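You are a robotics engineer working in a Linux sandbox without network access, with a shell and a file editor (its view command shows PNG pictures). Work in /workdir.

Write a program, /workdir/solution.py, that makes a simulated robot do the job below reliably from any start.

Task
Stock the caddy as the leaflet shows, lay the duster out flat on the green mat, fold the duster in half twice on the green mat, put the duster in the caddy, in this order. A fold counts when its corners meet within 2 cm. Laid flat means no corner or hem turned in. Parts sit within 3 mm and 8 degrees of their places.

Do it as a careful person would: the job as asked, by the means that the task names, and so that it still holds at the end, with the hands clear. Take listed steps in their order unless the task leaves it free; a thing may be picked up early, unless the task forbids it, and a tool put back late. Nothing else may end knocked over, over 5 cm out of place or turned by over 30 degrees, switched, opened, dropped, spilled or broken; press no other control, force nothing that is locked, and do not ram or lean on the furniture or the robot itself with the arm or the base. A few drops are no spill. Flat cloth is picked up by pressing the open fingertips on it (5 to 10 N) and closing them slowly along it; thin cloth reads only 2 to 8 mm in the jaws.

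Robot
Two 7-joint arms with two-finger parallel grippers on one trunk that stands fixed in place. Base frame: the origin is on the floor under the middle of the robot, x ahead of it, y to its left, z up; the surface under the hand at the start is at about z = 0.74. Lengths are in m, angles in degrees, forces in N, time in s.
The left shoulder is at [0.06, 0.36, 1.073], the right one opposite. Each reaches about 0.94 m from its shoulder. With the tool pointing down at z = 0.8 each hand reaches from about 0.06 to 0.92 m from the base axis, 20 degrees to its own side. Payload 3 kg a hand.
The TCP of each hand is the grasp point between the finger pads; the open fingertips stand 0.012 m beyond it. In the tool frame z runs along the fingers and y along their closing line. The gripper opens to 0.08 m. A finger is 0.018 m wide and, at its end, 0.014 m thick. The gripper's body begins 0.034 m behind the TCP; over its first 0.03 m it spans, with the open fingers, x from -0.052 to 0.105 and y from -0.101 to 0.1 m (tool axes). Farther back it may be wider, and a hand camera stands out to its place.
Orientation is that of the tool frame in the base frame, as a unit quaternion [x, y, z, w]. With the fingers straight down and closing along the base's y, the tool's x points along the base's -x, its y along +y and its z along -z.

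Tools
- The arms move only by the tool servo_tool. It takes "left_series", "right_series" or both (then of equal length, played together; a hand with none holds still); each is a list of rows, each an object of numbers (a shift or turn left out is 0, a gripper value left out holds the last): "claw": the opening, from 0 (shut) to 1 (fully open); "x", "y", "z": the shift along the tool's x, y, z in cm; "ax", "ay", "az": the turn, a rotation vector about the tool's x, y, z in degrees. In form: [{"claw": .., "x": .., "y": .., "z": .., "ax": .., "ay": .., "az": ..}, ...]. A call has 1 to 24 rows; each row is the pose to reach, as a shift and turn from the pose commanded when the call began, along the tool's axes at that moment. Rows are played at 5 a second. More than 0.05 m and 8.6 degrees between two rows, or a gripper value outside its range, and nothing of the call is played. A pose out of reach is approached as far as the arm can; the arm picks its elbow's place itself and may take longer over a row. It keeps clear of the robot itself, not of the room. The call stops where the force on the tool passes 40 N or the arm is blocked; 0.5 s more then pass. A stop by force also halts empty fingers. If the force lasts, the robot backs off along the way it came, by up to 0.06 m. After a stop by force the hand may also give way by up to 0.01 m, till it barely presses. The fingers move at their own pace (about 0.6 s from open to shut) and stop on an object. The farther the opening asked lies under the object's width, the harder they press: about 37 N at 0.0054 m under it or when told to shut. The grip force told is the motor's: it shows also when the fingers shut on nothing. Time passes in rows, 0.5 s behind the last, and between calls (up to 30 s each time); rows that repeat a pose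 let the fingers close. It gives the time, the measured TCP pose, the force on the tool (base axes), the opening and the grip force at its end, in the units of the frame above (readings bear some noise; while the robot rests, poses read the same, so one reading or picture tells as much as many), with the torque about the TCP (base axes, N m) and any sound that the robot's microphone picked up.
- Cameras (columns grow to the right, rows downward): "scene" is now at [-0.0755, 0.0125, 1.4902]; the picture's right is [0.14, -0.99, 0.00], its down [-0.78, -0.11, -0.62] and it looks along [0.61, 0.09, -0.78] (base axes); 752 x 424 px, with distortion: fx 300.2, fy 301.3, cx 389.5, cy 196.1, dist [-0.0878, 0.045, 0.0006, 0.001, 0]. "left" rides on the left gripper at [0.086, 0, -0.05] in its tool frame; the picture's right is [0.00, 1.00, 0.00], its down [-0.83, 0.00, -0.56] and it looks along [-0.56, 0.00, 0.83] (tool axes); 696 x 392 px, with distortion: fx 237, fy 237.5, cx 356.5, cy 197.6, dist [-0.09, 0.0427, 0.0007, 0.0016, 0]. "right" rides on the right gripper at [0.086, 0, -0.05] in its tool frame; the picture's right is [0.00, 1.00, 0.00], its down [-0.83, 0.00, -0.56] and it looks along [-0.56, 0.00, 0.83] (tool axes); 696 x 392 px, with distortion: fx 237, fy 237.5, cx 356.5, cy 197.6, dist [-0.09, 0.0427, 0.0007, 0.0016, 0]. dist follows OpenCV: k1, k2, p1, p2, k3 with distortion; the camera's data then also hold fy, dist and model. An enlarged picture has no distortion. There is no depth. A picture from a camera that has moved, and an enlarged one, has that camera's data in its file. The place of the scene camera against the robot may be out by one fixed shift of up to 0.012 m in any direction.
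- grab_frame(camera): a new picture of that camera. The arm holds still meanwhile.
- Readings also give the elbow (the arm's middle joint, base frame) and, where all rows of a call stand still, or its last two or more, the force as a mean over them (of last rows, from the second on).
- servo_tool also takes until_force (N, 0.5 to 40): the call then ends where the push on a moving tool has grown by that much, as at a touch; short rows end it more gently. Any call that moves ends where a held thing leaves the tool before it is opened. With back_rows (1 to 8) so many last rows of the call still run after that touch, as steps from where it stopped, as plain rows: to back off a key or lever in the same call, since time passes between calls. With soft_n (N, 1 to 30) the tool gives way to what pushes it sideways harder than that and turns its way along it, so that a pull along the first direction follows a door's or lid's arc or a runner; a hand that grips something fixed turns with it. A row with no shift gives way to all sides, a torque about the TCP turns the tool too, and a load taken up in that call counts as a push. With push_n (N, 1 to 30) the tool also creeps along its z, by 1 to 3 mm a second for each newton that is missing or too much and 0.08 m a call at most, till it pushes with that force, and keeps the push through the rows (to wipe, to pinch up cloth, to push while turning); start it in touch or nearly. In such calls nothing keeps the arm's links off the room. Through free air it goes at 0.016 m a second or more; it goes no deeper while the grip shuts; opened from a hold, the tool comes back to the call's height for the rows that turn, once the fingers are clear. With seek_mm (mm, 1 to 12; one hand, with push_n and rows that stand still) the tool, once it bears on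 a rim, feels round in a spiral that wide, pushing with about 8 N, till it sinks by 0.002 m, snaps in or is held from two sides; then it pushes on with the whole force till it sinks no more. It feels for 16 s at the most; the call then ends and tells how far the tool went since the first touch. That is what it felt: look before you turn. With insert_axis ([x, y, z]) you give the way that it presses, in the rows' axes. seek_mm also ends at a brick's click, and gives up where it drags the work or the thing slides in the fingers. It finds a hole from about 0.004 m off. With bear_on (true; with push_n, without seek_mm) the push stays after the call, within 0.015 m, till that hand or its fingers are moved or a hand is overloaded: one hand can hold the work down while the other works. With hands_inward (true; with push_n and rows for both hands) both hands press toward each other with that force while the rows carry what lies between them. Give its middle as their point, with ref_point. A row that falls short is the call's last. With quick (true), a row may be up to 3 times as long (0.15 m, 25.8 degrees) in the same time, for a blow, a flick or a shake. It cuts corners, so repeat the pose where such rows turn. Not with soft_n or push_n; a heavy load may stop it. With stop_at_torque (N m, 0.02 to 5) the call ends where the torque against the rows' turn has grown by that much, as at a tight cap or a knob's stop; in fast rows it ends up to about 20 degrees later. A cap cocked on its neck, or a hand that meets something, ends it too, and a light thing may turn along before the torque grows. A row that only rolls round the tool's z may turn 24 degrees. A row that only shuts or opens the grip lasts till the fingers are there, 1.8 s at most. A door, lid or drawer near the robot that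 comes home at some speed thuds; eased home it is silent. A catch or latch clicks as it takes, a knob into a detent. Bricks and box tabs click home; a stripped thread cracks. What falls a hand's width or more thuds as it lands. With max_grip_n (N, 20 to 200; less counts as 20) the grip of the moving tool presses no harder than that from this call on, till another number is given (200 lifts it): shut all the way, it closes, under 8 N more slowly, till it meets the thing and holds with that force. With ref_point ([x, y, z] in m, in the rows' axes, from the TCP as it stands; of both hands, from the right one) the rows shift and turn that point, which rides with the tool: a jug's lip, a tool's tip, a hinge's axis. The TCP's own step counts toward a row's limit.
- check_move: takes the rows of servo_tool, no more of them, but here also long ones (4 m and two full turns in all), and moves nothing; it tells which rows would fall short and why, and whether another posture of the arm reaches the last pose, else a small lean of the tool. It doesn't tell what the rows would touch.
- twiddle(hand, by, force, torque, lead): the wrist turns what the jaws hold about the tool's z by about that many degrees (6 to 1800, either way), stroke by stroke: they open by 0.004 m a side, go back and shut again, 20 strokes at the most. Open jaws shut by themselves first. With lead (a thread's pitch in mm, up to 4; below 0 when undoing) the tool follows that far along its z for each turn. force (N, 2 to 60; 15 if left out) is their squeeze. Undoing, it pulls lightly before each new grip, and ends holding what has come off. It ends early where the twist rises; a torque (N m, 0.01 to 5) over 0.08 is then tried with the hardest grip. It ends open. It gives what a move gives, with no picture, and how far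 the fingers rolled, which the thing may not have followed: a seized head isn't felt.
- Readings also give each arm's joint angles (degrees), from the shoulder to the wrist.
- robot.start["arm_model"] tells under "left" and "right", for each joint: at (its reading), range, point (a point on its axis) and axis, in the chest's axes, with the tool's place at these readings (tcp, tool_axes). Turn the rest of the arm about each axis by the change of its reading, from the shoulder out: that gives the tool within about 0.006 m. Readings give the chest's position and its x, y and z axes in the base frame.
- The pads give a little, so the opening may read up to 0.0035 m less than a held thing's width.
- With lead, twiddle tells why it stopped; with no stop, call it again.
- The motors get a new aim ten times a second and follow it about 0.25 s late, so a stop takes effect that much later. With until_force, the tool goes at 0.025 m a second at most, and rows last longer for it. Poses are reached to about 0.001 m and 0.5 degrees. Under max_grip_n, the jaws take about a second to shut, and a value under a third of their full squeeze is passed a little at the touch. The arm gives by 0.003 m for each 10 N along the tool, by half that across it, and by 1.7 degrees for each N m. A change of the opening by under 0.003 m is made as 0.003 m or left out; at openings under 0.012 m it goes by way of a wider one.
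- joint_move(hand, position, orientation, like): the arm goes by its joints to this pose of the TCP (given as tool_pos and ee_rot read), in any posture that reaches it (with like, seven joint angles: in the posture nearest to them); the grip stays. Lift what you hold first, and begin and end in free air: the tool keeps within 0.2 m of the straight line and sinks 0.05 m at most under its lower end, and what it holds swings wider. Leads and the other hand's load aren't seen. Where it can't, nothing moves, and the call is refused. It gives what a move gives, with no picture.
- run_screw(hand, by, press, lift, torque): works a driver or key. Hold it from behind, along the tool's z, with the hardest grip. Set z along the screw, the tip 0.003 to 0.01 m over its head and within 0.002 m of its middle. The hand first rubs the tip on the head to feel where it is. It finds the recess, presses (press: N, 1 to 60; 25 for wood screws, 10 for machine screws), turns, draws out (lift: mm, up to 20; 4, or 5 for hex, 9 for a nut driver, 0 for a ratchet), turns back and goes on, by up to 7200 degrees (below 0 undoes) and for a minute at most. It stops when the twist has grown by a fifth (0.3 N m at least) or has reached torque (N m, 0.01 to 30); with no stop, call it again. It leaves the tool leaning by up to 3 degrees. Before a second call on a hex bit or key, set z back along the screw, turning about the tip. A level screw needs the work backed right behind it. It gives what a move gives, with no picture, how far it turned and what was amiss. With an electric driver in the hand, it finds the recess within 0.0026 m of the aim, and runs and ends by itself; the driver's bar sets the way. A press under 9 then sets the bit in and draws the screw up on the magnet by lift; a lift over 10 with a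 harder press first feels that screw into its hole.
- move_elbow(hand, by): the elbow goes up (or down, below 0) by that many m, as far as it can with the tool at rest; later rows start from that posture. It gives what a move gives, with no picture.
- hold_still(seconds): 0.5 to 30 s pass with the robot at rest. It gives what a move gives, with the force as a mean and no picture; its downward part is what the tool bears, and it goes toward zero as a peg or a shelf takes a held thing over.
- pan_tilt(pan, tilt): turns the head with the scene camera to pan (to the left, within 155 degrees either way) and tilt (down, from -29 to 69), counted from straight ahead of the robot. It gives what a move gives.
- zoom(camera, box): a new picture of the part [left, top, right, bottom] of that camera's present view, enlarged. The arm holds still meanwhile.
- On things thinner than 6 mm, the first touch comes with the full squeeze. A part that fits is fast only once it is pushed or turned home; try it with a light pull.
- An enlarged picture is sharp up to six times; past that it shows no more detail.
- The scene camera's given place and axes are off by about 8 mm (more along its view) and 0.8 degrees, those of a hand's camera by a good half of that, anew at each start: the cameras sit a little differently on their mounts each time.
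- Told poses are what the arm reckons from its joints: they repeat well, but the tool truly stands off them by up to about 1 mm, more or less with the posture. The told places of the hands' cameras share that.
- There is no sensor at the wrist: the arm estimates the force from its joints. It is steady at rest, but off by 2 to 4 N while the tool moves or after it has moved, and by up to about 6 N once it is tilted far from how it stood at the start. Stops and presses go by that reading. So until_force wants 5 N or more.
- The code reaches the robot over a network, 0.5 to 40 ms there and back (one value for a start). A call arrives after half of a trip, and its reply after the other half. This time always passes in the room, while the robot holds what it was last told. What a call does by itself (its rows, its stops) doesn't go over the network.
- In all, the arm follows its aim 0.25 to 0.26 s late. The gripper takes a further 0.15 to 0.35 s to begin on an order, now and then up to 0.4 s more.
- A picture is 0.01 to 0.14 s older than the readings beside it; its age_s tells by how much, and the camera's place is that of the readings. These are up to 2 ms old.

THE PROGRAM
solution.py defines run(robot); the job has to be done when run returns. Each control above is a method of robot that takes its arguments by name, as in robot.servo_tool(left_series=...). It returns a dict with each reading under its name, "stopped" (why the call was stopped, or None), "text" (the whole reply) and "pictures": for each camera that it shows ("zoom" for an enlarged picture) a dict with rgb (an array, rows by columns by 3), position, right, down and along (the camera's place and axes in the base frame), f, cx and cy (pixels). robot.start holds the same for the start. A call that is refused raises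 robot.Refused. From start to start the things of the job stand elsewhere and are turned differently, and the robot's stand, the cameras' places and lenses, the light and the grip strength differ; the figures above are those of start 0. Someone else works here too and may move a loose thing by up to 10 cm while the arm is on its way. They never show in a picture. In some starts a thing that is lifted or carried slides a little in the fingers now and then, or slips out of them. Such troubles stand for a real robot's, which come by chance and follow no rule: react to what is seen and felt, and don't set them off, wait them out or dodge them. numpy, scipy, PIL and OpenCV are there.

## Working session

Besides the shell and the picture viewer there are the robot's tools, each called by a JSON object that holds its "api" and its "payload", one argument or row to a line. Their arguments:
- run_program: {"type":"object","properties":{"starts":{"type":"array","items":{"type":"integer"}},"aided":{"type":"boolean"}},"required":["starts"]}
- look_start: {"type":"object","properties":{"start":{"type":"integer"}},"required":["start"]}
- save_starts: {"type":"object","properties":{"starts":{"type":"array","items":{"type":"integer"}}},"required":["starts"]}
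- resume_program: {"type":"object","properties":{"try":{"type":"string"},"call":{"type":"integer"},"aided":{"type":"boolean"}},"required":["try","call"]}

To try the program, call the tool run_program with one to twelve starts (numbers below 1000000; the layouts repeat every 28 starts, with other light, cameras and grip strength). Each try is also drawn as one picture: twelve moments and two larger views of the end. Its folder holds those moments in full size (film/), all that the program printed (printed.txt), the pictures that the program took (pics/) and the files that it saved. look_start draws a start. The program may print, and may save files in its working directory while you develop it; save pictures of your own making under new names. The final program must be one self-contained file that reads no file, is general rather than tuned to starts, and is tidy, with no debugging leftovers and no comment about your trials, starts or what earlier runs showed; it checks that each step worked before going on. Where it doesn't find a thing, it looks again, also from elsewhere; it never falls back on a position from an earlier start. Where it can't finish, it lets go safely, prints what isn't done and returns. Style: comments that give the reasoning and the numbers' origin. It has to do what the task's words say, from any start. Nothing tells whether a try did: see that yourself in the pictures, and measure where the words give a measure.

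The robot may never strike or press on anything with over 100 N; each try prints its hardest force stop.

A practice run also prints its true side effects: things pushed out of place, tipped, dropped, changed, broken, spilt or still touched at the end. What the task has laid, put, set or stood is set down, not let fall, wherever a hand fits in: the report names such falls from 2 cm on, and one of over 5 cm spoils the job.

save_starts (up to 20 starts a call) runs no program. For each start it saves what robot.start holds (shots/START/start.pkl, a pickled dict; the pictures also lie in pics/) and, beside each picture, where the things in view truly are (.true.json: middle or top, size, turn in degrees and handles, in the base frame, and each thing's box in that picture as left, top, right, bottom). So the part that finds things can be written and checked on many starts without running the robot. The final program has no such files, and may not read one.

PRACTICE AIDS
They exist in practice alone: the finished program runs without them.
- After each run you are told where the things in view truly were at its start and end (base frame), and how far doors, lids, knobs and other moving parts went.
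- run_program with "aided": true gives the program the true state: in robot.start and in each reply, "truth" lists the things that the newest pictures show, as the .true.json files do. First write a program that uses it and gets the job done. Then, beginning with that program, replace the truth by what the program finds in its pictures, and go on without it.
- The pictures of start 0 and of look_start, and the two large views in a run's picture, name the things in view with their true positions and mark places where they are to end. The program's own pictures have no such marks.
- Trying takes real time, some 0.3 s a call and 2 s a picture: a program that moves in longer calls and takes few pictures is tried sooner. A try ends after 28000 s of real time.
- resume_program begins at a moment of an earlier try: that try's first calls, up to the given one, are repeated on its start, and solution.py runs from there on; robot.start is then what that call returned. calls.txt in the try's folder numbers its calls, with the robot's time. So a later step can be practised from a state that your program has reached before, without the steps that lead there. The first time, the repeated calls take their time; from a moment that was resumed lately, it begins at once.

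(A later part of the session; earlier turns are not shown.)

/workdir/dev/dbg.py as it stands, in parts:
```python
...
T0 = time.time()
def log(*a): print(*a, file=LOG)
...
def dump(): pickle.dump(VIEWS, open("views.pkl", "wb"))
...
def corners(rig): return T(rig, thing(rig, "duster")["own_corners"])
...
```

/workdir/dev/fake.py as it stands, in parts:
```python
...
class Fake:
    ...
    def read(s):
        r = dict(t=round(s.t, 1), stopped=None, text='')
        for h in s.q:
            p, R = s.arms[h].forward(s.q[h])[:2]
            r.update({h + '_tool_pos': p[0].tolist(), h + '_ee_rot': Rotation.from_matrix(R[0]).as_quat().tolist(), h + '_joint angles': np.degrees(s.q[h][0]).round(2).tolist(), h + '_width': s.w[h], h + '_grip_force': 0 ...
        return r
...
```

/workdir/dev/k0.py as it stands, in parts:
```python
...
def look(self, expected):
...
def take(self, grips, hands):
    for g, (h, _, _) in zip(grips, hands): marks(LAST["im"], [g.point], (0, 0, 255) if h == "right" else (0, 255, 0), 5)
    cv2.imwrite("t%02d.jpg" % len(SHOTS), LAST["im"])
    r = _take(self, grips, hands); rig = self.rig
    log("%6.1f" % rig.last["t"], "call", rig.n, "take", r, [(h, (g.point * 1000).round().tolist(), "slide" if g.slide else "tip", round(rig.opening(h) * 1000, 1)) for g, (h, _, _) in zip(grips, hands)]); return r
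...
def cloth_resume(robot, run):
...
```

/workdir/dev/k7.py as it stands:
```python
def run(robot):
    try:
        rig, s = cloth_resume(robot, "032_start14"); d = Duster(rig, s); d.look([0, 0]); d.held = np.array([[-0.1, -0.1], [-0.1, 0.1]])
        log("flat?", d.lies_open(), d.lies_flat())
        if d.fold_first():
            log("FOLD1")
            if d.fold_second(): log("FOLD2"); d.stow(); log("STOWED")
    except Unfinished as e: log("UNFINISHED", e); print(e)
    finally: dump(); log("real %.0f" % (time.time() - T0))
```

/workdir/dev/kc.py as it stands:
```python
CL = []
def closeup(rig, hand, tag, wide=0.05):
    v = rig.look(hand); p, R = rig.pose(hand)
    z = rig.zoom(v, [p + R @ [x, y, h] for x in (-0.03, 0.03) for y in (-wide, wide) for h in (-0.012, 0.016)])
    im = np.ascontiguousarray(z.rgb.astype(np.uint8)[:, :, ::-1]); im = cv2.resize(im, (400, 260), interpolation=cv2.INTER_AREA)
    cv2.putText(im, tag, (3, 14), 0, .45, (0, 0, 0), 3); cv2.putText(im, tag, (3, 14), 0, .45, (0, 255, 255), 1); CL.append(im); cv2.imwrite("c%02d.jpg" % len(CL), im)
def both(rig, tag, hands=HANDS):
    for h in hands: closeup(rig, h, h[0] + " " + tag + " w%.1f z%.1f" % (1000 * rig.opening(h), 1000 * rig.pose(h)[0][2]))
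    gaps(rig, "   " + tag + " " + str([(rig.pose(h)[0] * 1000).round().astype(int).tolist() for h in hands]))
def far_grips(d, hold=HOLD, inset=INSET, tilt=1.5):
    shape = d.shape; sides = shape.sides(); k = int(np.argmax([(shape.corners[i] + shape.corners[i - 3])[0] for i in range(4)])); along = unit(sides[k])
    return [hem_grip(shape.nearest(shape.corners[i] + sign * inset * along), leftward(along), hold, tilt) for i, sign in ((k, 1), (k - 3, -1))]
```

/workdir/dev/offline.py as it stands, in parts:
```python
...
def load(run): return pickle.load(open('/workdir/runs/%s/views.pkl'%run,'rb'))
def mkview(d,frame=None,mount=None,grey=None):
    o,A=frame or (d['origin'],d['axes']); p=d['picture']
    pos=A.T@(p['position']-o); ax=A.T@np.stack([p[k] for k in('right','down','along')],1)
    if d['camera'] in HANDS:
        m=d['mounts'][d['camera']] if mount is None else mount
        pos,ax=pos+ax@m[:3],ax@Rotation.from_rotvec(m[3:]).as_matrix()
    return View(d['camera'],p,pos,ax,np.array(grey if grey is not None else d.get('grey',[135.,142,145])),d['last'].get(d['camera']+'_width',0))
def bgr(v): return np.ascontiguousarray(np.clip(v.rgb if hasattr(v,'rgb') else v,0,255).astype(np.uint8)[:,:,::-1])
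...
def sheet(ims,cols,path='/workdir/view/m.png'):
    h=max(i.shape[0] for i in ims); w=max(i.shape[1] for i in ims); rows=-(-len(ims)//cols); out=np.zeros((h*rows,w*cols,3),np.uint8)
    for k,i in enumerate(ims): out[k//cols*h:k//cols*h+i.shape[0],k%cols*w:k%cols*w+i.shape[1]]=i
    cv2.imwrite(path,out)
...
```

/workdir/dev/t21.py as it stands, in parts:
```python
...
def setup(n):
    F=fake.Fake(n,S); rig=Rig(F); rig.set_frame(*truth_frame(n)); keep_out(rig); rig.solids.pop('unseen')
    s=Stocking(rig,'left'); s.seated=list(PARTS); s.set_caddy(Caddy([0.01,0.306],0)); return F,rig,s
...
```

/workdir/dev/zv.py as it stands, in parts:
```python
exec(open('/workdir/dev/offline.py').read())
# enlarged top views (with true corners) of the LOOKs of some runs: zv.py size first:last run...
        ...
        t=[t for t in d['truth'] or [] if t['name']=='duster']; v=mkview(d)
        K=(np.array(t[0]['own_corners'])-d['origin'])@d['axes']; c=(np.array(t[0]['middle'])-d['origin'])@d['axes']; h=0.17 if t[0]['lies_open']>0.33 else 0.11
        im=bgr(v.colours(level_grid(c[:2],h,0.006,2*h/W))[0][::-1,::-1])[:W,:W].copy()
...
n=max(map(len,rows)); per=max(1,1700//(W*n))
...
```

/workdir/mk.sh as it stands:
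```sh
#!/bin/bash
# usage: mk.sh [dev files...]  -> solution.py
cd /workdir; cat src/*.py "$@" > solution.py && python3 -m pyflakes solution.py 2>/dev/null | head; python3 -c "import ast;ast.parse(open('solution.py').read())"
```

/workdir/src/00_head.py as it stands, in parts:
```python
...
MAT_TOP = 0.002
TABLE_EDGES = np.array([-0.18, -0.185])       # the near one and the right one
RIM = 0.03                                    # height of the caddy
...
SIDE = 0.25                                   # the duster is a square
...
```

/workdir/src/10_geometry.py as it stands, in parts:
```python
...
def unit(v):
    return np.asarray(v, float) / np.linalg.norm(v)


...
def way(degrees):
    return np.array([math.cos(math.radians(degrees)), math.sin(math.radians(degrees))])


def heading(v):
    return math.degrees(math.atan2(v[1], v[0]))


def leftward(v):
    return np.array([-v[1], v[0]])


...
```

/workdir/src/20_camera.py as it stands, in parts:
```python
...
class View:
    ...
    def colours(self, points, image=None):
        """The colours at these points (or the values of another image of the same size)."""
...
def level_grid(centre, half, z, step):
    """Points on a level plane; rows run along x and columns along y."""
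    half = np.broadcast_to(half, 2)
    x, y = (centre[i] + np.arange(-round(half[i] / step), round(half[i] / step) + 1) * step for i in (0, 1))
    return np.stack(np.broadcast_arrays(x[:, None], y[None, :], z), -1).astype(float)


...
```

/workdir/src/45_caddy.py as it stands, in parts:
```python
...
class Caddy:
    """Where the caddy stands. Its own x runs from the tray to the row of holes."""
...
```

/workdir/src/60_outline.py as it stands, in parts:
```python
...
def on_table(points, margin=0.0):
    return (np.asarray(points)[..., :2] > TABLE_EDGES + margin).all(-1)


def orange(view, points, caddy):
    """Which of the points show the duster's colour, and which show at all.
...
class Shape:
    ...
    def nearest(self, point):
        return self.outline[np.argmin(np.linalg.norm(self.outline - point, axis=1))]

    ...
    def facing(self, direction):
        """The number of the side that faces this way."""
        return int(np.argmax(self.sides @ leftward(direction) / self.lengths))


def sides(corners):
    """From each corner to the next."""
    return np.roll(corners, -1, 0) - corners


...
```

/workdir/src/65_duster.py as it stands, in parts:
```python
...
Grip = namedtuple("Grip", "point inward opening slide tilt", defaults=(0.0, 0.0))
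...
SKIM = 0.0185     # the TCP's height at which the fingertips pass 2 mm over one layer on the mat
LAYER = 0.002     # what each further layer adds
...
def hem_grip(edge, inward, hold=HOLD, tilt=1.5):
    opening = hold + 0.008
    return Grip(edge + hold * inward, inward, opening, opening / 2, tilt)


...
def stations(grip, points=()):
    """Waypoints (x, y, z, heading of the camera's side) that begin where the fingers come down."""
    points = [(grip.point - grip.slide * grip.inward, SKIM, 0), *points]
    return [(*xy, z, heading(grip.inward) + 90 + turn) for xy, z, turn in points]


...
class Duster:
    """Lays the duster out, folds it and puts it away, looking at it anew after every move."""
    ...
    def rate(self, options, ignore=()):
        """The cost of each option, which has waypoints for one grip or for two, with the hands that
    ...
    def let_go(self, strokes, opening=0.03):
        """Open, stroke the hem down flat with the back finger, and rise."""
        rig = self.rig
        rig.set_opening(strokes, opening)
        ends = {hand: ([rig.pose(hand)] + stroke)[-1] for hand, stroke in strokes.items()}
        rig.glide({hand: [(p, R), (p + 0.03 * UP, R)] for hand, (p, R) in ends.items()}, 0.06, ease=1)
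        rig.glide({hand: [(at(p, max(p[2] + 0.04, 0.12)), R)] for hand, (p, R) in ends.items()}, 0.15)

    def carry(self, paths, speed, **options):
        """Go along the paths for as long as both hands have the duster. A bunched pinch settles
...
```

View /workdir/view/m.png

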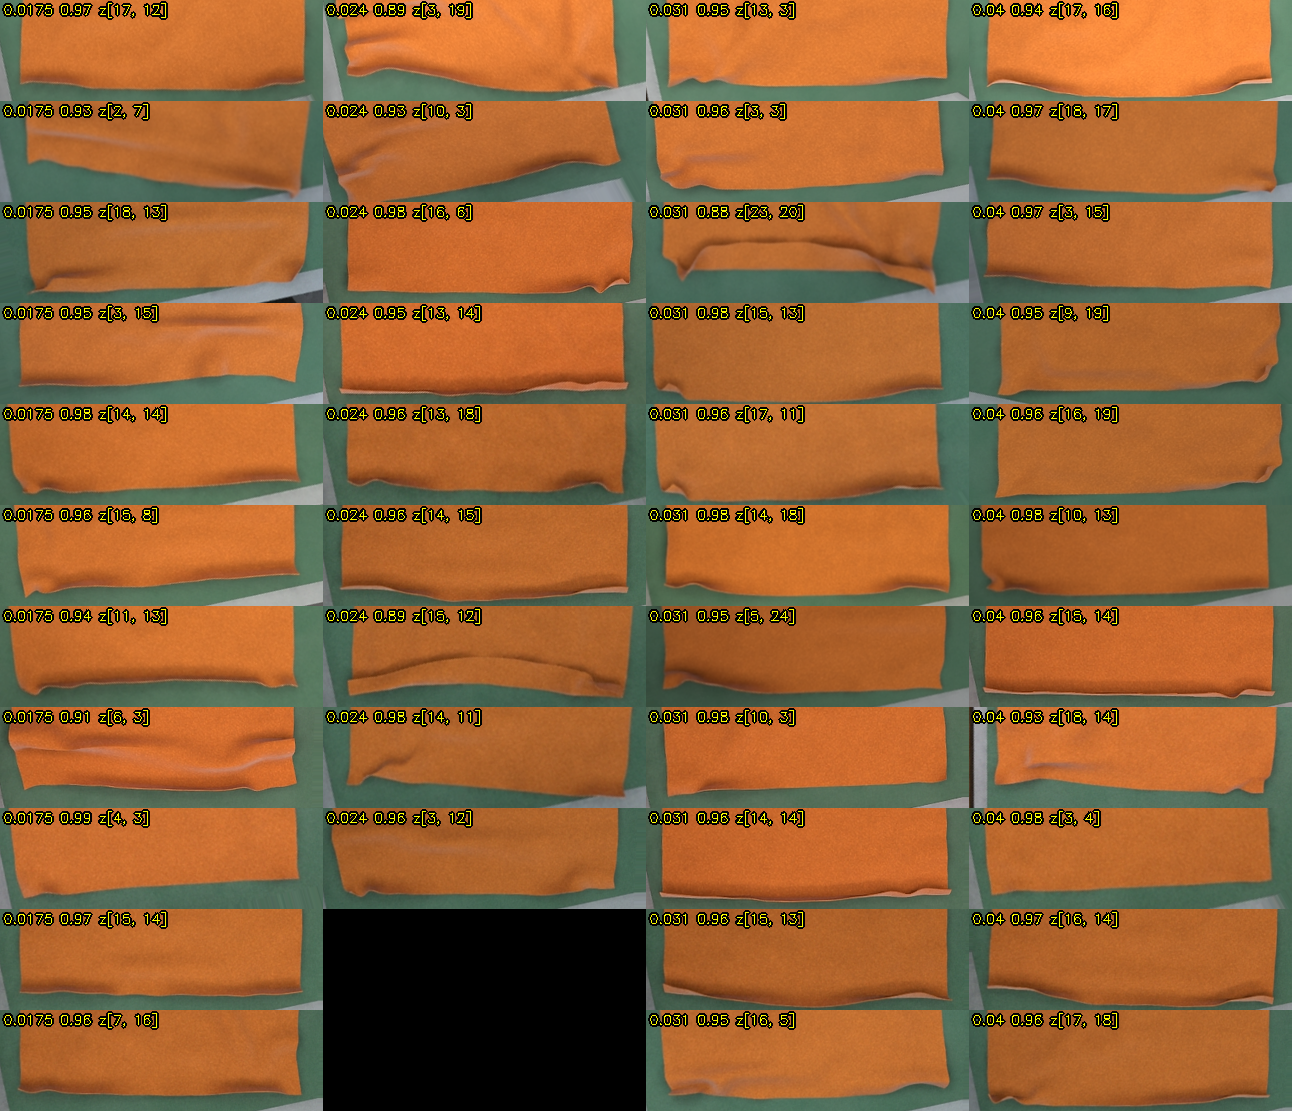

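View /workdir/runs/036_start14/film.png

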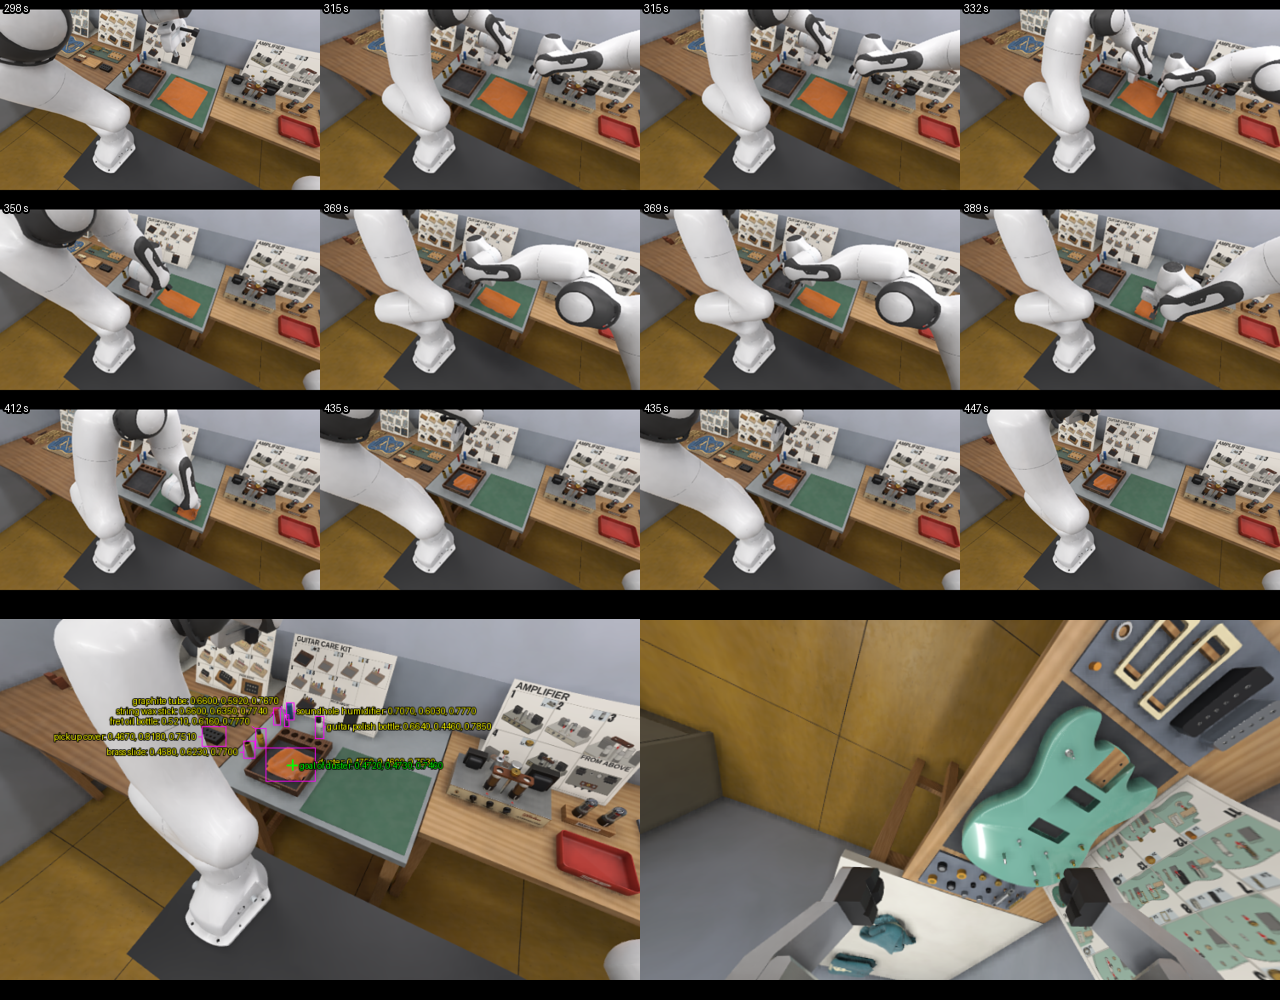

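```bash
cd /workdir; sed -i "s/c=(np.array(t\[0\]\['middle'\])-d\['origin'\])@d\['axes'\]/c=(np.array(t[0].get('middle') or t[0].get('center') or t[0].get('centre'))-d['origin'])@d['axes']/" dev/zv.py; python3 - <<'E'
exec(open('/workdir/dev/offline.py').read())
V=load('036_start14')
print([t for t in V[1]['truth'] if t['name']=='duster'])
d=V[6]; v=mkview(d); caddy=Caddy(*pickle.load(open('runs/036_start14/setup.pkl','rb'))['caddy'])
g=level_grid([0,0.3],0.25,0.004,0.001); m,seen=orange(v,g,caddy); im=bgr(v.colours(g)[0]); 
cv2.imwrite('view/n.png',np.hstack([im[::-1,::-1],np.repeat((m*200+seen*55).astype(np.uint8)[::-1,::-1,None],3,2)]))
E
```

```text
[{'name': 'duster', 'centre': [0.492, 0.178, 0.743], 'corners': [[0.35, 0.073, 0.749], [0.596, 0.04, 0.743], [0.622, 0.287, 0.747], [0.385, 0.316, 0.75]], 'top_z': 0.757, 'own_corners': [[0.385, 0.316, 0.75], [0.35, 0.073, 0.749], [0.596, 0.04, 0.743], [0.621, 0.282, 0.757]], 'lies_open': 0.97}]
```

View /workdir/view/n.png

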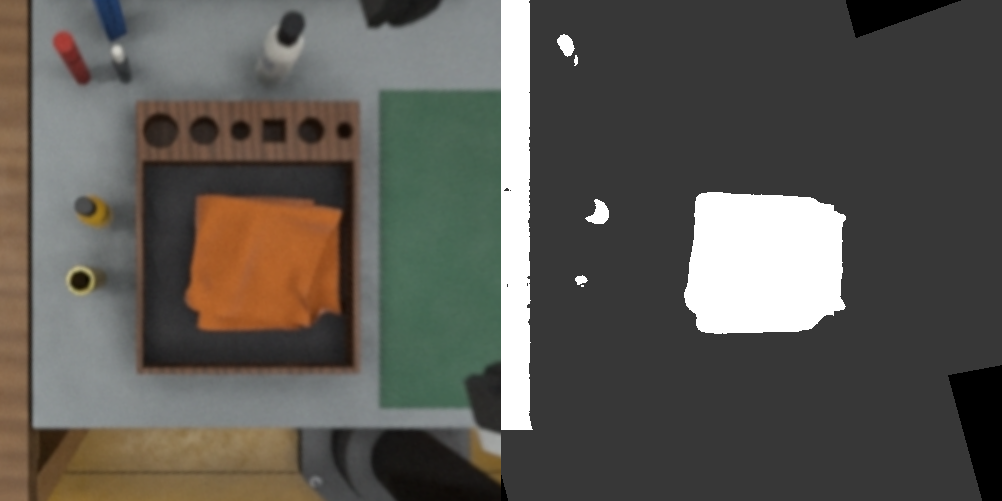

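```bash
cd /workdir; python3 - <<'E'
p='src/00_head.py'; s=open(p).read()
s=s.replace('''TABLE_EDGES = np.array([-0.18, -0.185])       # the near one and the right one''','''TABLE = np.array([[-0.18, -0.185], [0.47, 0.515]])   # its near right corner and its far left one''')
open(p,'w').write(s)
p='src/60_outline.py'; s=open(p).read()
s=s.replace('''    return (np.asarray(points)[..., :2] > TABLE_EDGES + margin).all(-1)''','''    xy = np.asarray(points)[..., :2]
    return ((xy > TABLE[0] + margin) & (xy < TABLE[1] - margin)).all(-1)''')
open(p,'w').write(s)
E
grep -n TABLE_EDGES src/*.py dev/*.py; ./mk.sh dev/dbg.py dev/k0.py dev/k7.py; python3 dev/zv.py 500 : 036_start14
```

```text
(no output)
```

View /workdir/view/m.png

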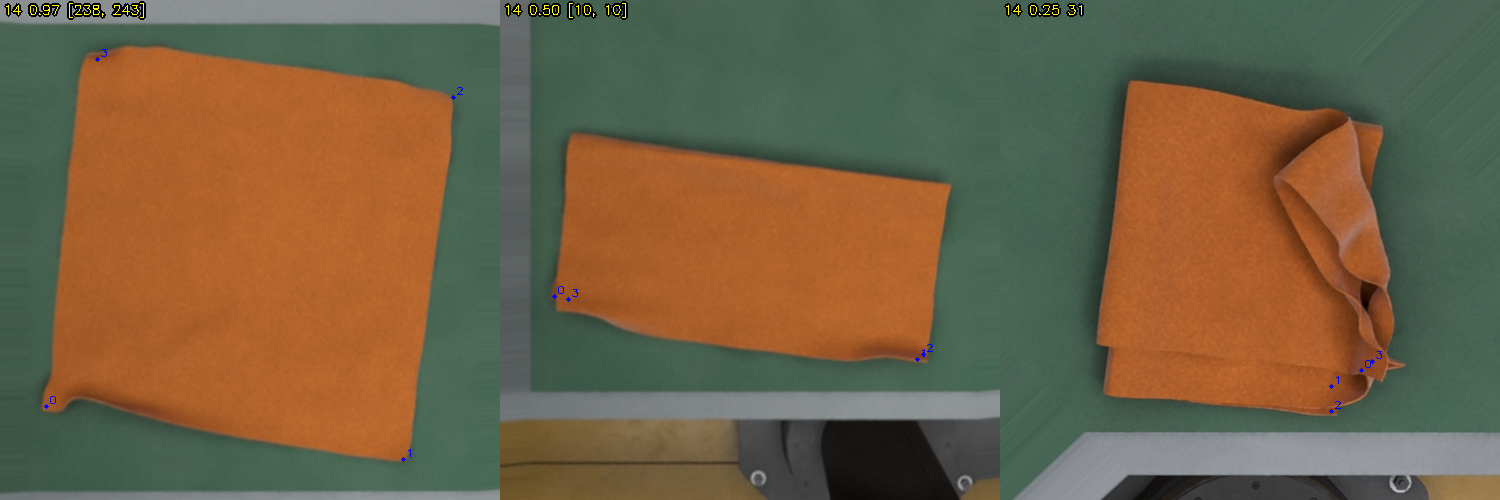

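```bash
cd /workdir; mkdir -p ctr; cat > dev/k8.py <<'E'
import os
def variant():
    for i in range(1000):
        try: os.mkdir("/workdir/ctr/%d" % i); return i
        except FileExistsError: pass
def mid_fold(d, arch, hold=0.026, over=0.0, bias=0.0, end=SKIM + 3 * LAYER, tilt=4.0):
    shape = d.shape; hems = shape.facing(d.folds[0]); options = []
    for k in (hems - 1, hems - 3):
        k %= 4; inward = leftward(unit(shape.sides[k])); a = shape.corners[k] + shape.sides[k] / 2 + bias * d.folds[0]; b = shape.corners[k - 2] + shape.sides[k - 2] / 2 + bias * d.folds[0]
        grip = hem_grip(shape.nearest(a), inward, hold, tilt); goal = b - (hold - over) * unit(b - a)
        options.append((inward[1], grip, [stations(grip, [(grip.point + (goal - grip.point) * share, z, 0) for share, z in arch + [(1, end)]] + [(goal + (hold + 0.011) * unit(b - a), end, 0)])]))
    _, grip, option = min(options, key=lambda o: o[0]); cost, picks = d.rate([option]); (hand, path, _), = picks[0]
    if d.take([grip], picks[0]):
        rig = d.rig
        for i in range(1, len(path) - 1):
            pass
        d.carry({hand: path[1:-1]}, 0.1, ease=4); closeup(rig, hand, "end", 0.09); d.let_go({hand: path[-1:]}); d.folds.append(grip.inward)
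    d.look(shape.middle)
def hang_lay(d, grip, direction, turn, centre, hold):
    rig = d.rig; low = SKIM + 3 * LAYER; end = centre + (SIDE / 4 - hold) * way(direction); shift = grip.inward * (1 if grip.slide else 0)
    steps = [(grip.point + 0.01 * shift, 0.05, 0), (grip.point + 0.05 * shift, 0.13, 0), (grip.point + 0.06 * shift, 0.17, 0)]
    steps += [(end - before * way(direction), z, turn) for before, z in ((0.16, 0.17), (0.16, 0.135), (0.12, 0.11), (0.035, low + 0.02), (0.015, low), (0, low), (-0.035, low))]
    cost, picks = d.rate([[stations(grip, steps)]]); (hand, path, _), = picks[0]; log("hang cost", cost)
    if d.take([grip], picks[0]):
        d.carry({hand: path[1:5]}, 0.1, ease=4, rest=4); closeup(rig, hand, "hang", 0.09); d.carry({hand: path[5:-1]}, 0.07, ease=3); d.let_go({hand: path[-1:]})
    d.look(centre)
def ridge_fold(d):
    shape = d.shape; k = shape.facing(d.folds[0]); along = unit(shape.sides[k]); along *= np.sign(along[1])
    hang_lay(d, Grip(shape.corners.mean(0), along, 0.04), heading(along), 0, np.array([0.0, 0.0]), 0.02); d.folds.append(-along)
def spine_lay(d, flip, hold=0.028):
    shape = d.shape; k = shape.facing(-d.folds[1]); inward = leftward(unit(shape.sides[k]))
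    hang_lay(d, hem_grip(shape.nearest(shape.corners[k] + shape.sides[k] / 2), inward, hold, 6), heading(inward) + (0 if flip else 180), 0, np.array([0.0, 0.0]), hold)
    if flip: d.folds[1] = -d.folds[1]
HIGH = [(0.06, 0.035), (0.3, 0.075), (0.5, 0.085), (0.7, 0.07), (0.94, 0.037)]
LOW = [(0.06, 0.033), (0.3, 0.045), (0.5, 0.045), (0.7, 0.042), (0.94, 0.033)]
TALL = [(0.04, 0.04), (0.25, 0.09), (0.5, 0.11), (0.75, 0.09), (0.96, 0.045)]
def run(robot):
    try:
        V = variant(); rig, s = cloth_resume(robot, "032_start14"); d = Duster(rig, s); d.look([-0.06, 0.02]); d.folds = [way(168)]; log("VARIANT", V); print("variant", V)
        exec(open("/workdir/dev/variants.txt").read().split("\n")[V])
    except Unfinished as e: log("UNFINISHED", e); print(e)
    finally: dump(); log("real %.0f" % (time.time() - T0))
E
cat > dev/variants.txt <<'E'
mid_fold(d, HIGH); spine_lay(d, False)
mid_fold(d, LOW); spine_lay(d, True)
ridge_fold(d); spine_lay(d, False)
E
./mk.sh dev/dbg.py dev/k0.py dev/kc.py dev/k8.py
```

```text
(no output)
```

{"api": "resume_program", "payload": {
  "try": "036_start14",
  "call": 26,
  "aided": true
}}

```text
start 14: the program crashed; ended at 81 s after 18 calls; force stops 0; side effects: none; picture: runs/037_start14/film.png
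truly, at the start (base frame, m): graphite tube middle [0.66, 0.592, 0.767], turned -173.0 degrees; brass slide middle [0.458, 0.623, 0.77], turned -165.0 degrees; fret oil bottle middle [0.521, 0.616, 0.777], turned 9.0 degrees; string wax stick middle [0.66, 0.635, 0.774], turned -116.0 degrees; guitar polish bottle middle [0.664, 0.446, 0.785], turned -166.0 degrees; soundhole humidifier middle [0.707, 0.603, 0.777], turned 29.0 degrees; duster middle [0.775, 0.093, 0.754], its own corners [[0.725, 0.155, 0.741], [0.673, 0.104, 0.752], [0.881, 0.059, 0.741], [0.804, 0.184, 0.742]], 36% lying open; green mat top [0.487, 0.167, 0.742], turned 90.0 degrees; caddy top [0.472, 0.473, 0.746], turned 90.0 degrees; thumb nut middle [0.635, -0.21, 0.886], turned -90.0 degrees; burnt valve middle [0.635, -0.172, 0.829], turned -90.0 degrees; retainer bar middle [0.635, -0.21, 0.874], turned -90.0 degrees; burnt valve middle [0.635, -0.248, 0.829], turned -90.0 degrees; pickup cover middle [0.467, 0.818, 0.751], turned -90.0 degrees; amplifier chassis middle [0.67, -0.21, 0.815], turned -90.0 degrees
truly, at the end (base frame, m): graphite tube middle [0.66, 0.592, 0.767], turned -173.0 degrees; brass slide middle [0.458, 0.623, 0.77], turned -165.0 degrees; fret oil bottle middle [0.521, 0.616, 0.777], turned 9.0 degrees; string wax stick middle [0.66, 0.635, 0.774], turned -116.0 degrees; guitar polish bottle middle [0.664, 0.446, 0.785], turned -166.0 degrees; soundhole humidifier middle [0.707, 0.603, 0.777], turned 29.0 degrees; duster middle [0.775, 0.093, 0.754], its own corners [[0.725, 0.155, 0.741], [0.673, 0.104, 0.752], [0.881, 0.059, 0.741], [0.804, 0.184, 0.742]], 36% lying open; green mat top [0.487, 0.167, 0.742], turned 90.0 degrees; caddy top [0.472, 0.473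, 0.746], turned 90.0 degrees; thumb nut middle [0.635, -0.21, 0.886], turned -90.0 degrees; burnt valve middle [0.635, -0.172, 0.829], turned -90.0 degrees; retainer bar middle [0.635, -0.21, 0.874], turned -90.0 degrees; small pickup ring middle [0.537, -0.7, 0.757], turned 0.0 degrees; burnt valve middle [0.635, -0.248, 0.829], turned -90.0 degrees; amplifier chassis middle [0.67, -0.21, 0.815], turned -90.0 degrees; parts board middle [0.617, -0.7, 0.749], turned -90.0 degrees
variant 0
Traceback (most recent call last):
  File "solution.py", line 2097, in run
    exec(open("/workdir/dev/variants.txt").read().split("\n")[V])
    ~~~~^^^^^^^^^^^^^^^^^^^^^^^^^^^^^^^^^^^^^^^^^^^^^^^^^^^^^^^^^
  File "<string>", line 1, in <module>
  File "solution.py", line 2088, in spine_lay
    shape = d.shape; k = shape.facing(-d.folds[1]); inward = leftward(unit(shape.sides[k]))
                                       ~~~~~~~^^^
IndexError: list index out of range
```

```bash
cd /workdir; ls ctr; tail -2 runs/036_start14/calls.txt; head -3 runs/036_start14/calls.txt; cut -c1-220 runs/037_start14/log.txt
```

```text
0
215 446.7 s servo_tool
216 446.8 s grab_frame
1 5.4 s servo_tool
2 6.2 s servo_tool
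3 10.6 s servo_tool
  54.2 call 9 LOOK area 0.372 mid [306. -77.] sides [117. 169. 158. 228.] short [20. 27. 34. 25.] real 34
        truth open 0.36 top 0.058 [[237, -14, 1], [185, -65, 12], [393, -110, 1], [316, 15, 2]] gaps [73, 183, 213, 84, 153, 146]
VARIANT 0
   call 13 servo_tool | left hand out of reach, approached as far as the arm can: row 20 (row 20: the arm is stretched; short by 0.011 m and 0.0 degrees) [('left', [348.0, -20.0, 140.0], [1.0, -1.0, -2.0])]
   call 15 servo_tool | left hand out of reach, approached as far as the arm can: row 1 (row 1: the arm is stretched; short by 0.008 m and 0.0 degrees) [('left', [348.0, -19.0, 129.0], [1.0, -1.0, -1.0])]
  77.4 call 15 take False [('left', [340.0, -34.0], 'slide', 33.6)]
  81.2 call 18 LOOK area 0.375 mid [308. -76.] sides [231. 122. 168. 153.] short [21. 24. 20. 45.] real 52
        truth open 0.36 top 0.058 [[237, -14, 1], [185, -65, 12], [393, -110, 1], [316, 15, 2]] gaps [73, 183, 213, 84, 153, 146]
real 52
```

```bash
cd /workdir; rm -rf ctr/*; sed -n 165,170p runs/036_start14/calls.txt
```

```text
165 348.0 s servo_tool
166 350.0 s servo_tool
167 352.4 s servo_tool
168 352.4 s grab_frame
169 352.4 s zoom
170 357.4 s servo_tool
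```

{"api": "resume_program", "payload": {
  "try": "036_start14",
  "call": 169,
  "aided": true
}}

```text
start 14: the program ran to its end; ended at 438 s after 40 calls; force stops 0; side effects: none; picture: runs/038_start14/film.png
truly, at the start (base frame, m): graphite tube middle [0.66, 0.592, 0.767], turned -173.0 degrees; brass slide middle [0.458, 0.623, 0.77], turned -165.0 degrees; fret oil bottle middle [0.521, 0.616, 0.777], turned 9.0 degrees; string wax stick middle [0.66, 0.635, 0.774], turned -116.0 degrees; guitar polish bottle middle [0.664, 0.446, 0.785], turned -166.0 degrees; soundhole humidifier middle [0.707, 0.603, 0.777], turned 29.0 degrees; duster middle [0.775, 0.093, 0.754], its own corners [[0.725, 0.155, 0.741], [0.673, 0.104, 0.752], [0.881, 0.059, 0.741], [0.804, 0.184, 0.742]], 36% lying open; green mat top [0.487, 0.167, 0.742], turned 90.0 degrees; caddy top [0.472, 0.473, 0.746], turned 90.0 degrees; thumb nut middle [0.635, -0.21, 0.886], turned -90.0 degrees; burnt valve middle [0.635, -0.172, 0.829], turned -90.0 degrees; retainer bar middle [0.635, -0.21, 0.874], turned -90.0 degrees; burnt valve middle [0.635, -0.248, 0.829], turned -90.0 degrees; pickup cover middle [0.467, 0.818, 0.751], turned -90.0 degrees; amplifier chassis middle [0.67, -0.21, 0.815], turned -90.0 degrees
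truly, at the end (base frame, m): graphite tube middle [0.66, 0.592, 0.767], turned -173.0 degrees; brass slide middle [0.458, 0.623, 0.77], turned -165.0 degrees; fret oil bottle middle [0.521, 0.616, 0.777], turned 9.0 degrees; string wax stick middle [0.66, 0.635, 0.774], turned -116.0 degrees; guitar polish bottle middle [0.664, 0.446, 0.785], turned -166.0 degrees; soundhole humidifier middle [0.707, 0.603, 0.777], turned 29.0 degrees; duster middle [0.483, 0.13, 0.758], its own corners [[0.431, 0.192, 0.743], [0.476, 0.092, 0.742], [0.406, 0.071, 0.748], [0.404, 0.08, 0.743]], 31% lying open; green mat top [0.487, 0.167, 0.742], turned 90.0 degrees; caddy top [0.472, 0.473, 0.746], turned 90.0 degrees; small pickup ring middle [0.537, -0.7, 0.757], turned 0.0 degrees; parts board middle [0.617, -0.7, 0.749], turned -90.0 degrees; caddy middle [0.497, 0.473, 0.755], turned -90.0 degrees
variant 0
```

{"api": "resume_program", "payload": {
  "try": "036_start14",
  "call": 169,
  "aided": true
}}

```text
start 14: the program ran to its end; ended at 439 s after 41 calls; force stops 0; side effects: none; picture: runs/039_start14/film.png
truly, at the start (base frame, m): graphite tube middle [0.66, 0.592, 0.767], turned -173.0 degrees; brass slide middle [0.458, 0.623, 0.77], turned -165.0 degrees; fret oil bottle middle [0.521, 0.616, 0.777], turned 9.0 degrees; string wax stick middle [0.66, 0.635, 0.774], turned -116.0 degrees; guitar polish bottle middle [0.664, 0.446, 0.785], turned -166.0 degrees; soundhole humidifier middle [0.707, 0.603, 0.777], turned 29.0 degrees; duster middle [0.775, 0.093, 0.754], its own corners [[0.725, 0.155, 0.741], [0.673, 0.104, 0.752], [0.881, 0.059, 0.741], [0.804, 0.184, 0.742]], 36% lying open; green mat top [0.487, 0.167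, 0.742], turned 90.0 degrees; caddy top [0.472, 0.473, 0.746], turned 90.0 degrees; thumb nut middle [0.635, -0.21, 0.886], turned -90.0 degrees; burnt valve middle [0.635, -0.172, 0.829], turned -90.0 degrees; retainer bar middle [0.635, -0.21, 0.874], turned -90.0 degrees; burnt valve middle [0.635, -0.248, 0.829], turned -90.0 degrees; pickup cover middle [0.467, 0.818, 0.751], turned -90.0 degrees; amplifier chassis middle [0.67, -0.21, 0.815], turned -90.0 degrees
truly, at the end (base frame, m): graphite tube middle [0.66, 0.592, 0.767], turned -173.0 degrees; brass slide middle [0.458, 0.623, 0.77], turned -165.0 degrees; fret oil bottle middle [0.521, 0.616, 0.777], turned 9.0 degrees; string wax stick middle [0.66, 0.635, 0.774], turned -116.0 degrees; guitar polish bottle middle [0.664, 0.446, 0.785], turned -166.0 degrees; soundhole humidifier middle [0.707, 0.603, 0.777], turned 29.0 degrees; duster middle [0.494, 0.158, 0.75], its own corners [[0.463, 0.21, 0.753], [0.442, 0.217, 0.753], [0.434, 0.219, 0.743], [0.477, 0.232, 0.743]], 26% lying open; green mat top [0.487, 0.167, 0.742], turned 90.0 degrees; caddy top [0.472, 0.473, 0.746], turned 90.0 degrees; small pickup ring middle [0.537, -0.7, 0.757], turned 0.0 degrees; parts board middle [0.617, -0.7, 0.749], turned -90.0 degrees
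variant 1
```

{"api": "resume_program", "payload": {
  "try": "036_start14",
  "call": 169,
  "aided": true
}}

```text
start 14: the program ran to its end; ended at 418 s after 37 calls; force stops 0; side effects: none; picture: runs/040_start14/film.png
truly, at the start (base frame, m): graphite tube middle [0.66, 0.592, 0.767], turned -173.0 degrees; brass slide middle [0.458, 0.623, 0.77], turned -165.0 degrees; fret oil bottle middle [0.521, 0.616, 0.777], turned 9.0 degrees; string wax stick middle [0.66, 0.635, 0.774], turned -116.0 degrees; guitar polish bottle middle [0.664, 0.446, 0.785], turned -166.0 degrees; soundhole humidifier middle [0.707, 0.603, 0.777], turned 29.0 degrees; duster middle [0.775, 0.093, 0.754], its own corners [[0.725, 0.155, 0.741], [0.673, 0.104, 0.752], [0.881, 0.059, 0.741], [0.804, 0.184, 0.742]], 36% lying open; green mat top [0.487, 0.167, 0.742], turned 90.0 degrees; caddy top [0.472, 0.473, 0.746], turned 90.0 degrees; thumb nut middle [0.635, -0.21, 0.886], turned -90.0 degrees; burnt valve middle [0.635, -0.172, 0.829], turned -90.0 degrees; retainer bar middle [0.635, -0.21, 0.874], turned -90.0 degrees; burnt valve middle [0.635, -0.248, 0.829], turned -90.0 degrees; pickup cover middle [0.467, 0.818, 0.751], turned -90.0 degrees; amplifier chassis middle [0.67, -0.21, 0.815], turned -90.0 degrees
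truly, at the end (base frame, m): graphite tube middle [0.66, 0.592, 0.767], turned -173.0 degrees; brass slide middle [0.458, 0.623, 0.77], turned -165.0 degrees; fret oil bottle middle [0.521, 0.616, 0.777], turned 9.0 degrees; string wax stick middle [0.66, 0.635, 0.774], turned -116.0 degrees; guitar polish bottle middle [0.664, 0.446, 0.785], turned -166.0 degrees; soundhole humidifier middle [0.707, 0.603, 0.777], turned 29.0 degrees; duster middle [0.475, 0.131, 0.757], its own corners [[0.496, 0.154, 0.746], [0.488, 0.071, 0.75], [0.402, 0.139, 0.744], [0.419, 0.132, 0.752]], 23% lying open; green mat top [0.487, 0.167, 0.742], turned 90.0 degrees; caddy top [0.472, 0.473, 0.746], turned 90.0 degrees; small pickup ring middle [0.537, -0.7, 0.757], turned 0.0 degrees; thumb nut middle [0.635, -0.21, 0.886], turned -90.0 degrees; burnt valve middle [0.635, -0.172, 0.829], turned -90.0 degrees; retainer bar middle [0.635, -0.21, 0.874], turned -90.0 degrees; parts board middle [0.617, -0.7, 0.749], turned -90.0 degrees
variant 2
```

```bash
cd /workdir; for r in 038 039 040; do grep -v "LOOK\|let go" runs/${r}_start14/log.txt | cut -c1-200; done; python3 dev/zv.py 400 1: 038_start14 039_start14 040_start14
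```

```text
        truth open 0.5 top 0.018 [[-95, 153, 7], [-138, -94, 8], [-135, -98, 17], [-97, 143, 3]] gaps [250, 254, 10, 10, 240, 244]
VARIANT 0
        pinch right True w 2.1 z 16.8 F [-0.  3. -1.] open 34
 382.1 call 12 take True [('right', [-51.0, 123.0], 'slide', 2.1)]
        truth open 0.28 top 0.030 [[-140, 35, 8], [-137, -90, 6], [-146, -86, 9], [-118, -60, 21]] gaps [125, 121, 10, 98, 38, 40]
hang cost [0.]
        pinch left True w 1.9 z 18.4 F [ 1. -0.  0.] open 36
 420.8 call 30 take True [('left', [-98.0, 24.0], 'slide', 1.9)]
        truth open 0.31 top 0.050 [[-57, 24, 3], [-12, -76, 2], [-82, -97, 8], [-84, -88, 3]] gaps [109, 123, 73, 115, 72, 10]
real 184
        truth open 0.5 top 0.018 [[-95, 153, 7], [-138, -94, 8], [-135, -98, 17], [-97, 143, 3]] gaps [250, 254, 10, 10, 240, 244]
VARIANT 1
        pinch right True w 3.0 z 17.5 F [ 0. -0.  2.] open 34
 379.5 call 12 take True [('right', [-50.0, 122.0], 'slide', 3.0)]
        truth open 0.27 top 0.034 [[-122, -120, 6], [-138, -85, 4], [-141, -93, 11], [-125, -121, 15]] gaps [38, 33, 11, 9, 39, 32]
hang cost [0.]
        pinch left True w 8.2 z 19.6 F [ 2. -1.  3.] open 36
 418.6 call 30 take True [('left', [-76.0, -15.0], 'slide', 8.2)]
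        truth open 0.26 top 0.028 [[-25, 42, 13], [-46, 49, 13], [-54, 51, 3], [-10, 64, 3]] gaps [22, 31, 12, 27, 39, 44]
real 117
        truth open 0.5 top 0.018 [[-95, 153, 7], [-138, -94, 8], [-135, -98, 17], [-97, 143, 3]] gaps [250, 254, 10, 10, 240, 244]
VARIANT 2
hang cost [0.]
        pinch left True w 1.8 z 15.8 F [ 2. -1.  2.] open 40
 368.0 call 10 take True [('left', [-64.0, 21.0], 'tip', 1.8)]
        truth open 0.29 top 0.053 [[14, -18, 4], [-12, -106, 10], [-86, -46, 14], [-66, -49, 12]] gaps [91, 104, 95, 86, 78, 20]
hang cost [0.]
        pinch left True w 1.8 z 18.8 F [2. 0. 0.] open 36
 400.0 call 27 take True [('left', [-18.0, 39.0], 'slide', 1.8)]
        truth open 0.23 top 0.052 [[8, -14, 6], [0, -97, 10], [-86, -29, 4], [-69, -36, 12]] gaps [83, 95, 109, 80, 92, 20]
real 131
```

View /workdir/view/m.png

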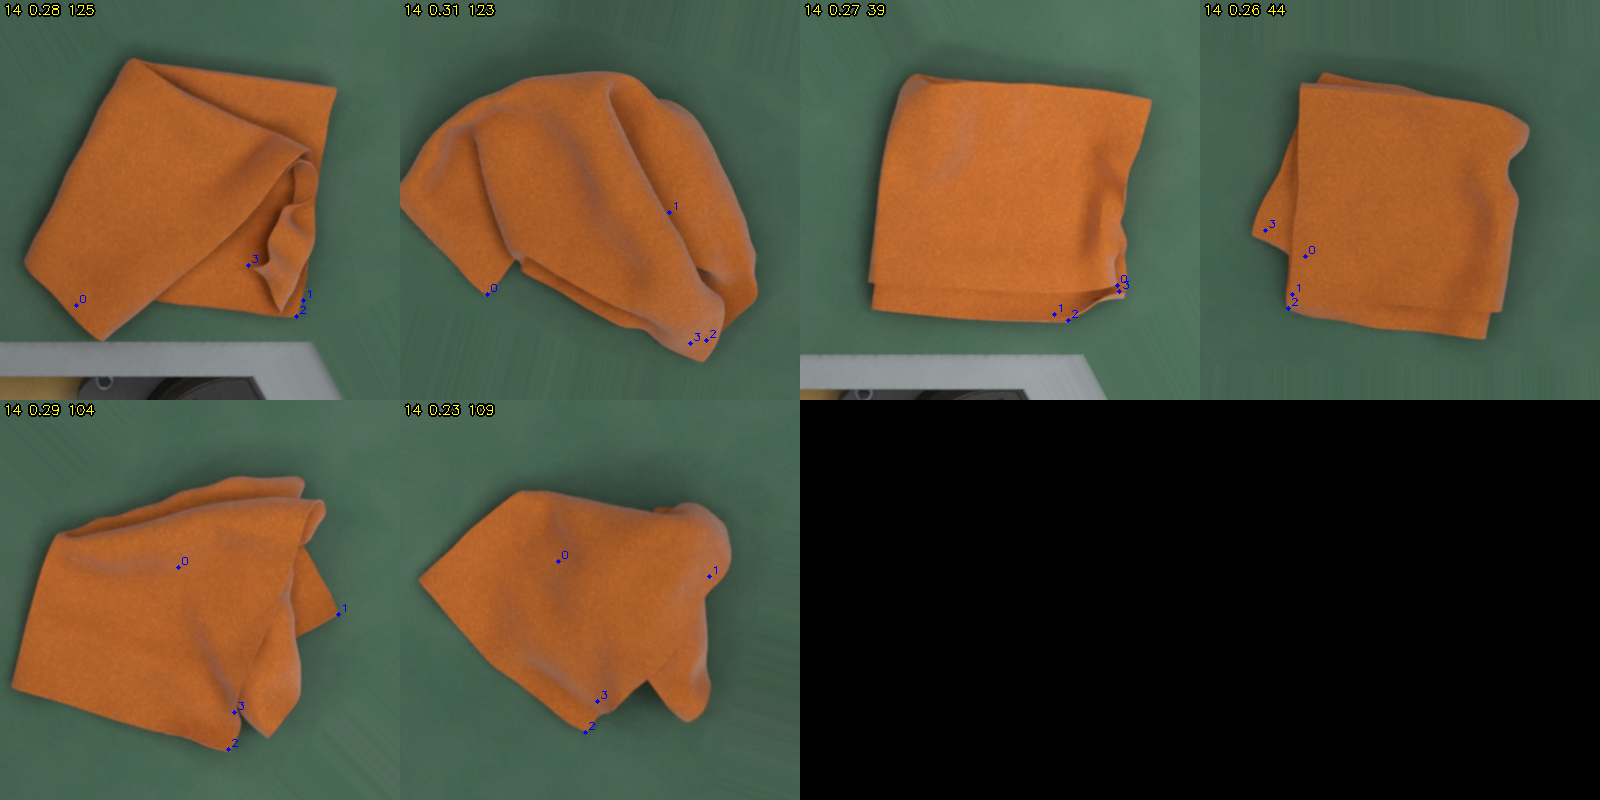

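```bash
cd /workdir; python3 - <<'E'
exec(open('/workdir/dev/offline.py').read())
import glob
sheet([cv2.imread(f) for r in ('038','039','040') for f in sorted(glob.glob('runs/%s_start14/c0*.jpg'%r))],3)
E
grep "let go" runs/039_start14/log.txt
```

```text
        let go  [('right', 3.2, [-77.0, -80.0, 24.0])]
        let go  [('left', 2.7, [-4.0, -33.0, 26.0])]
```

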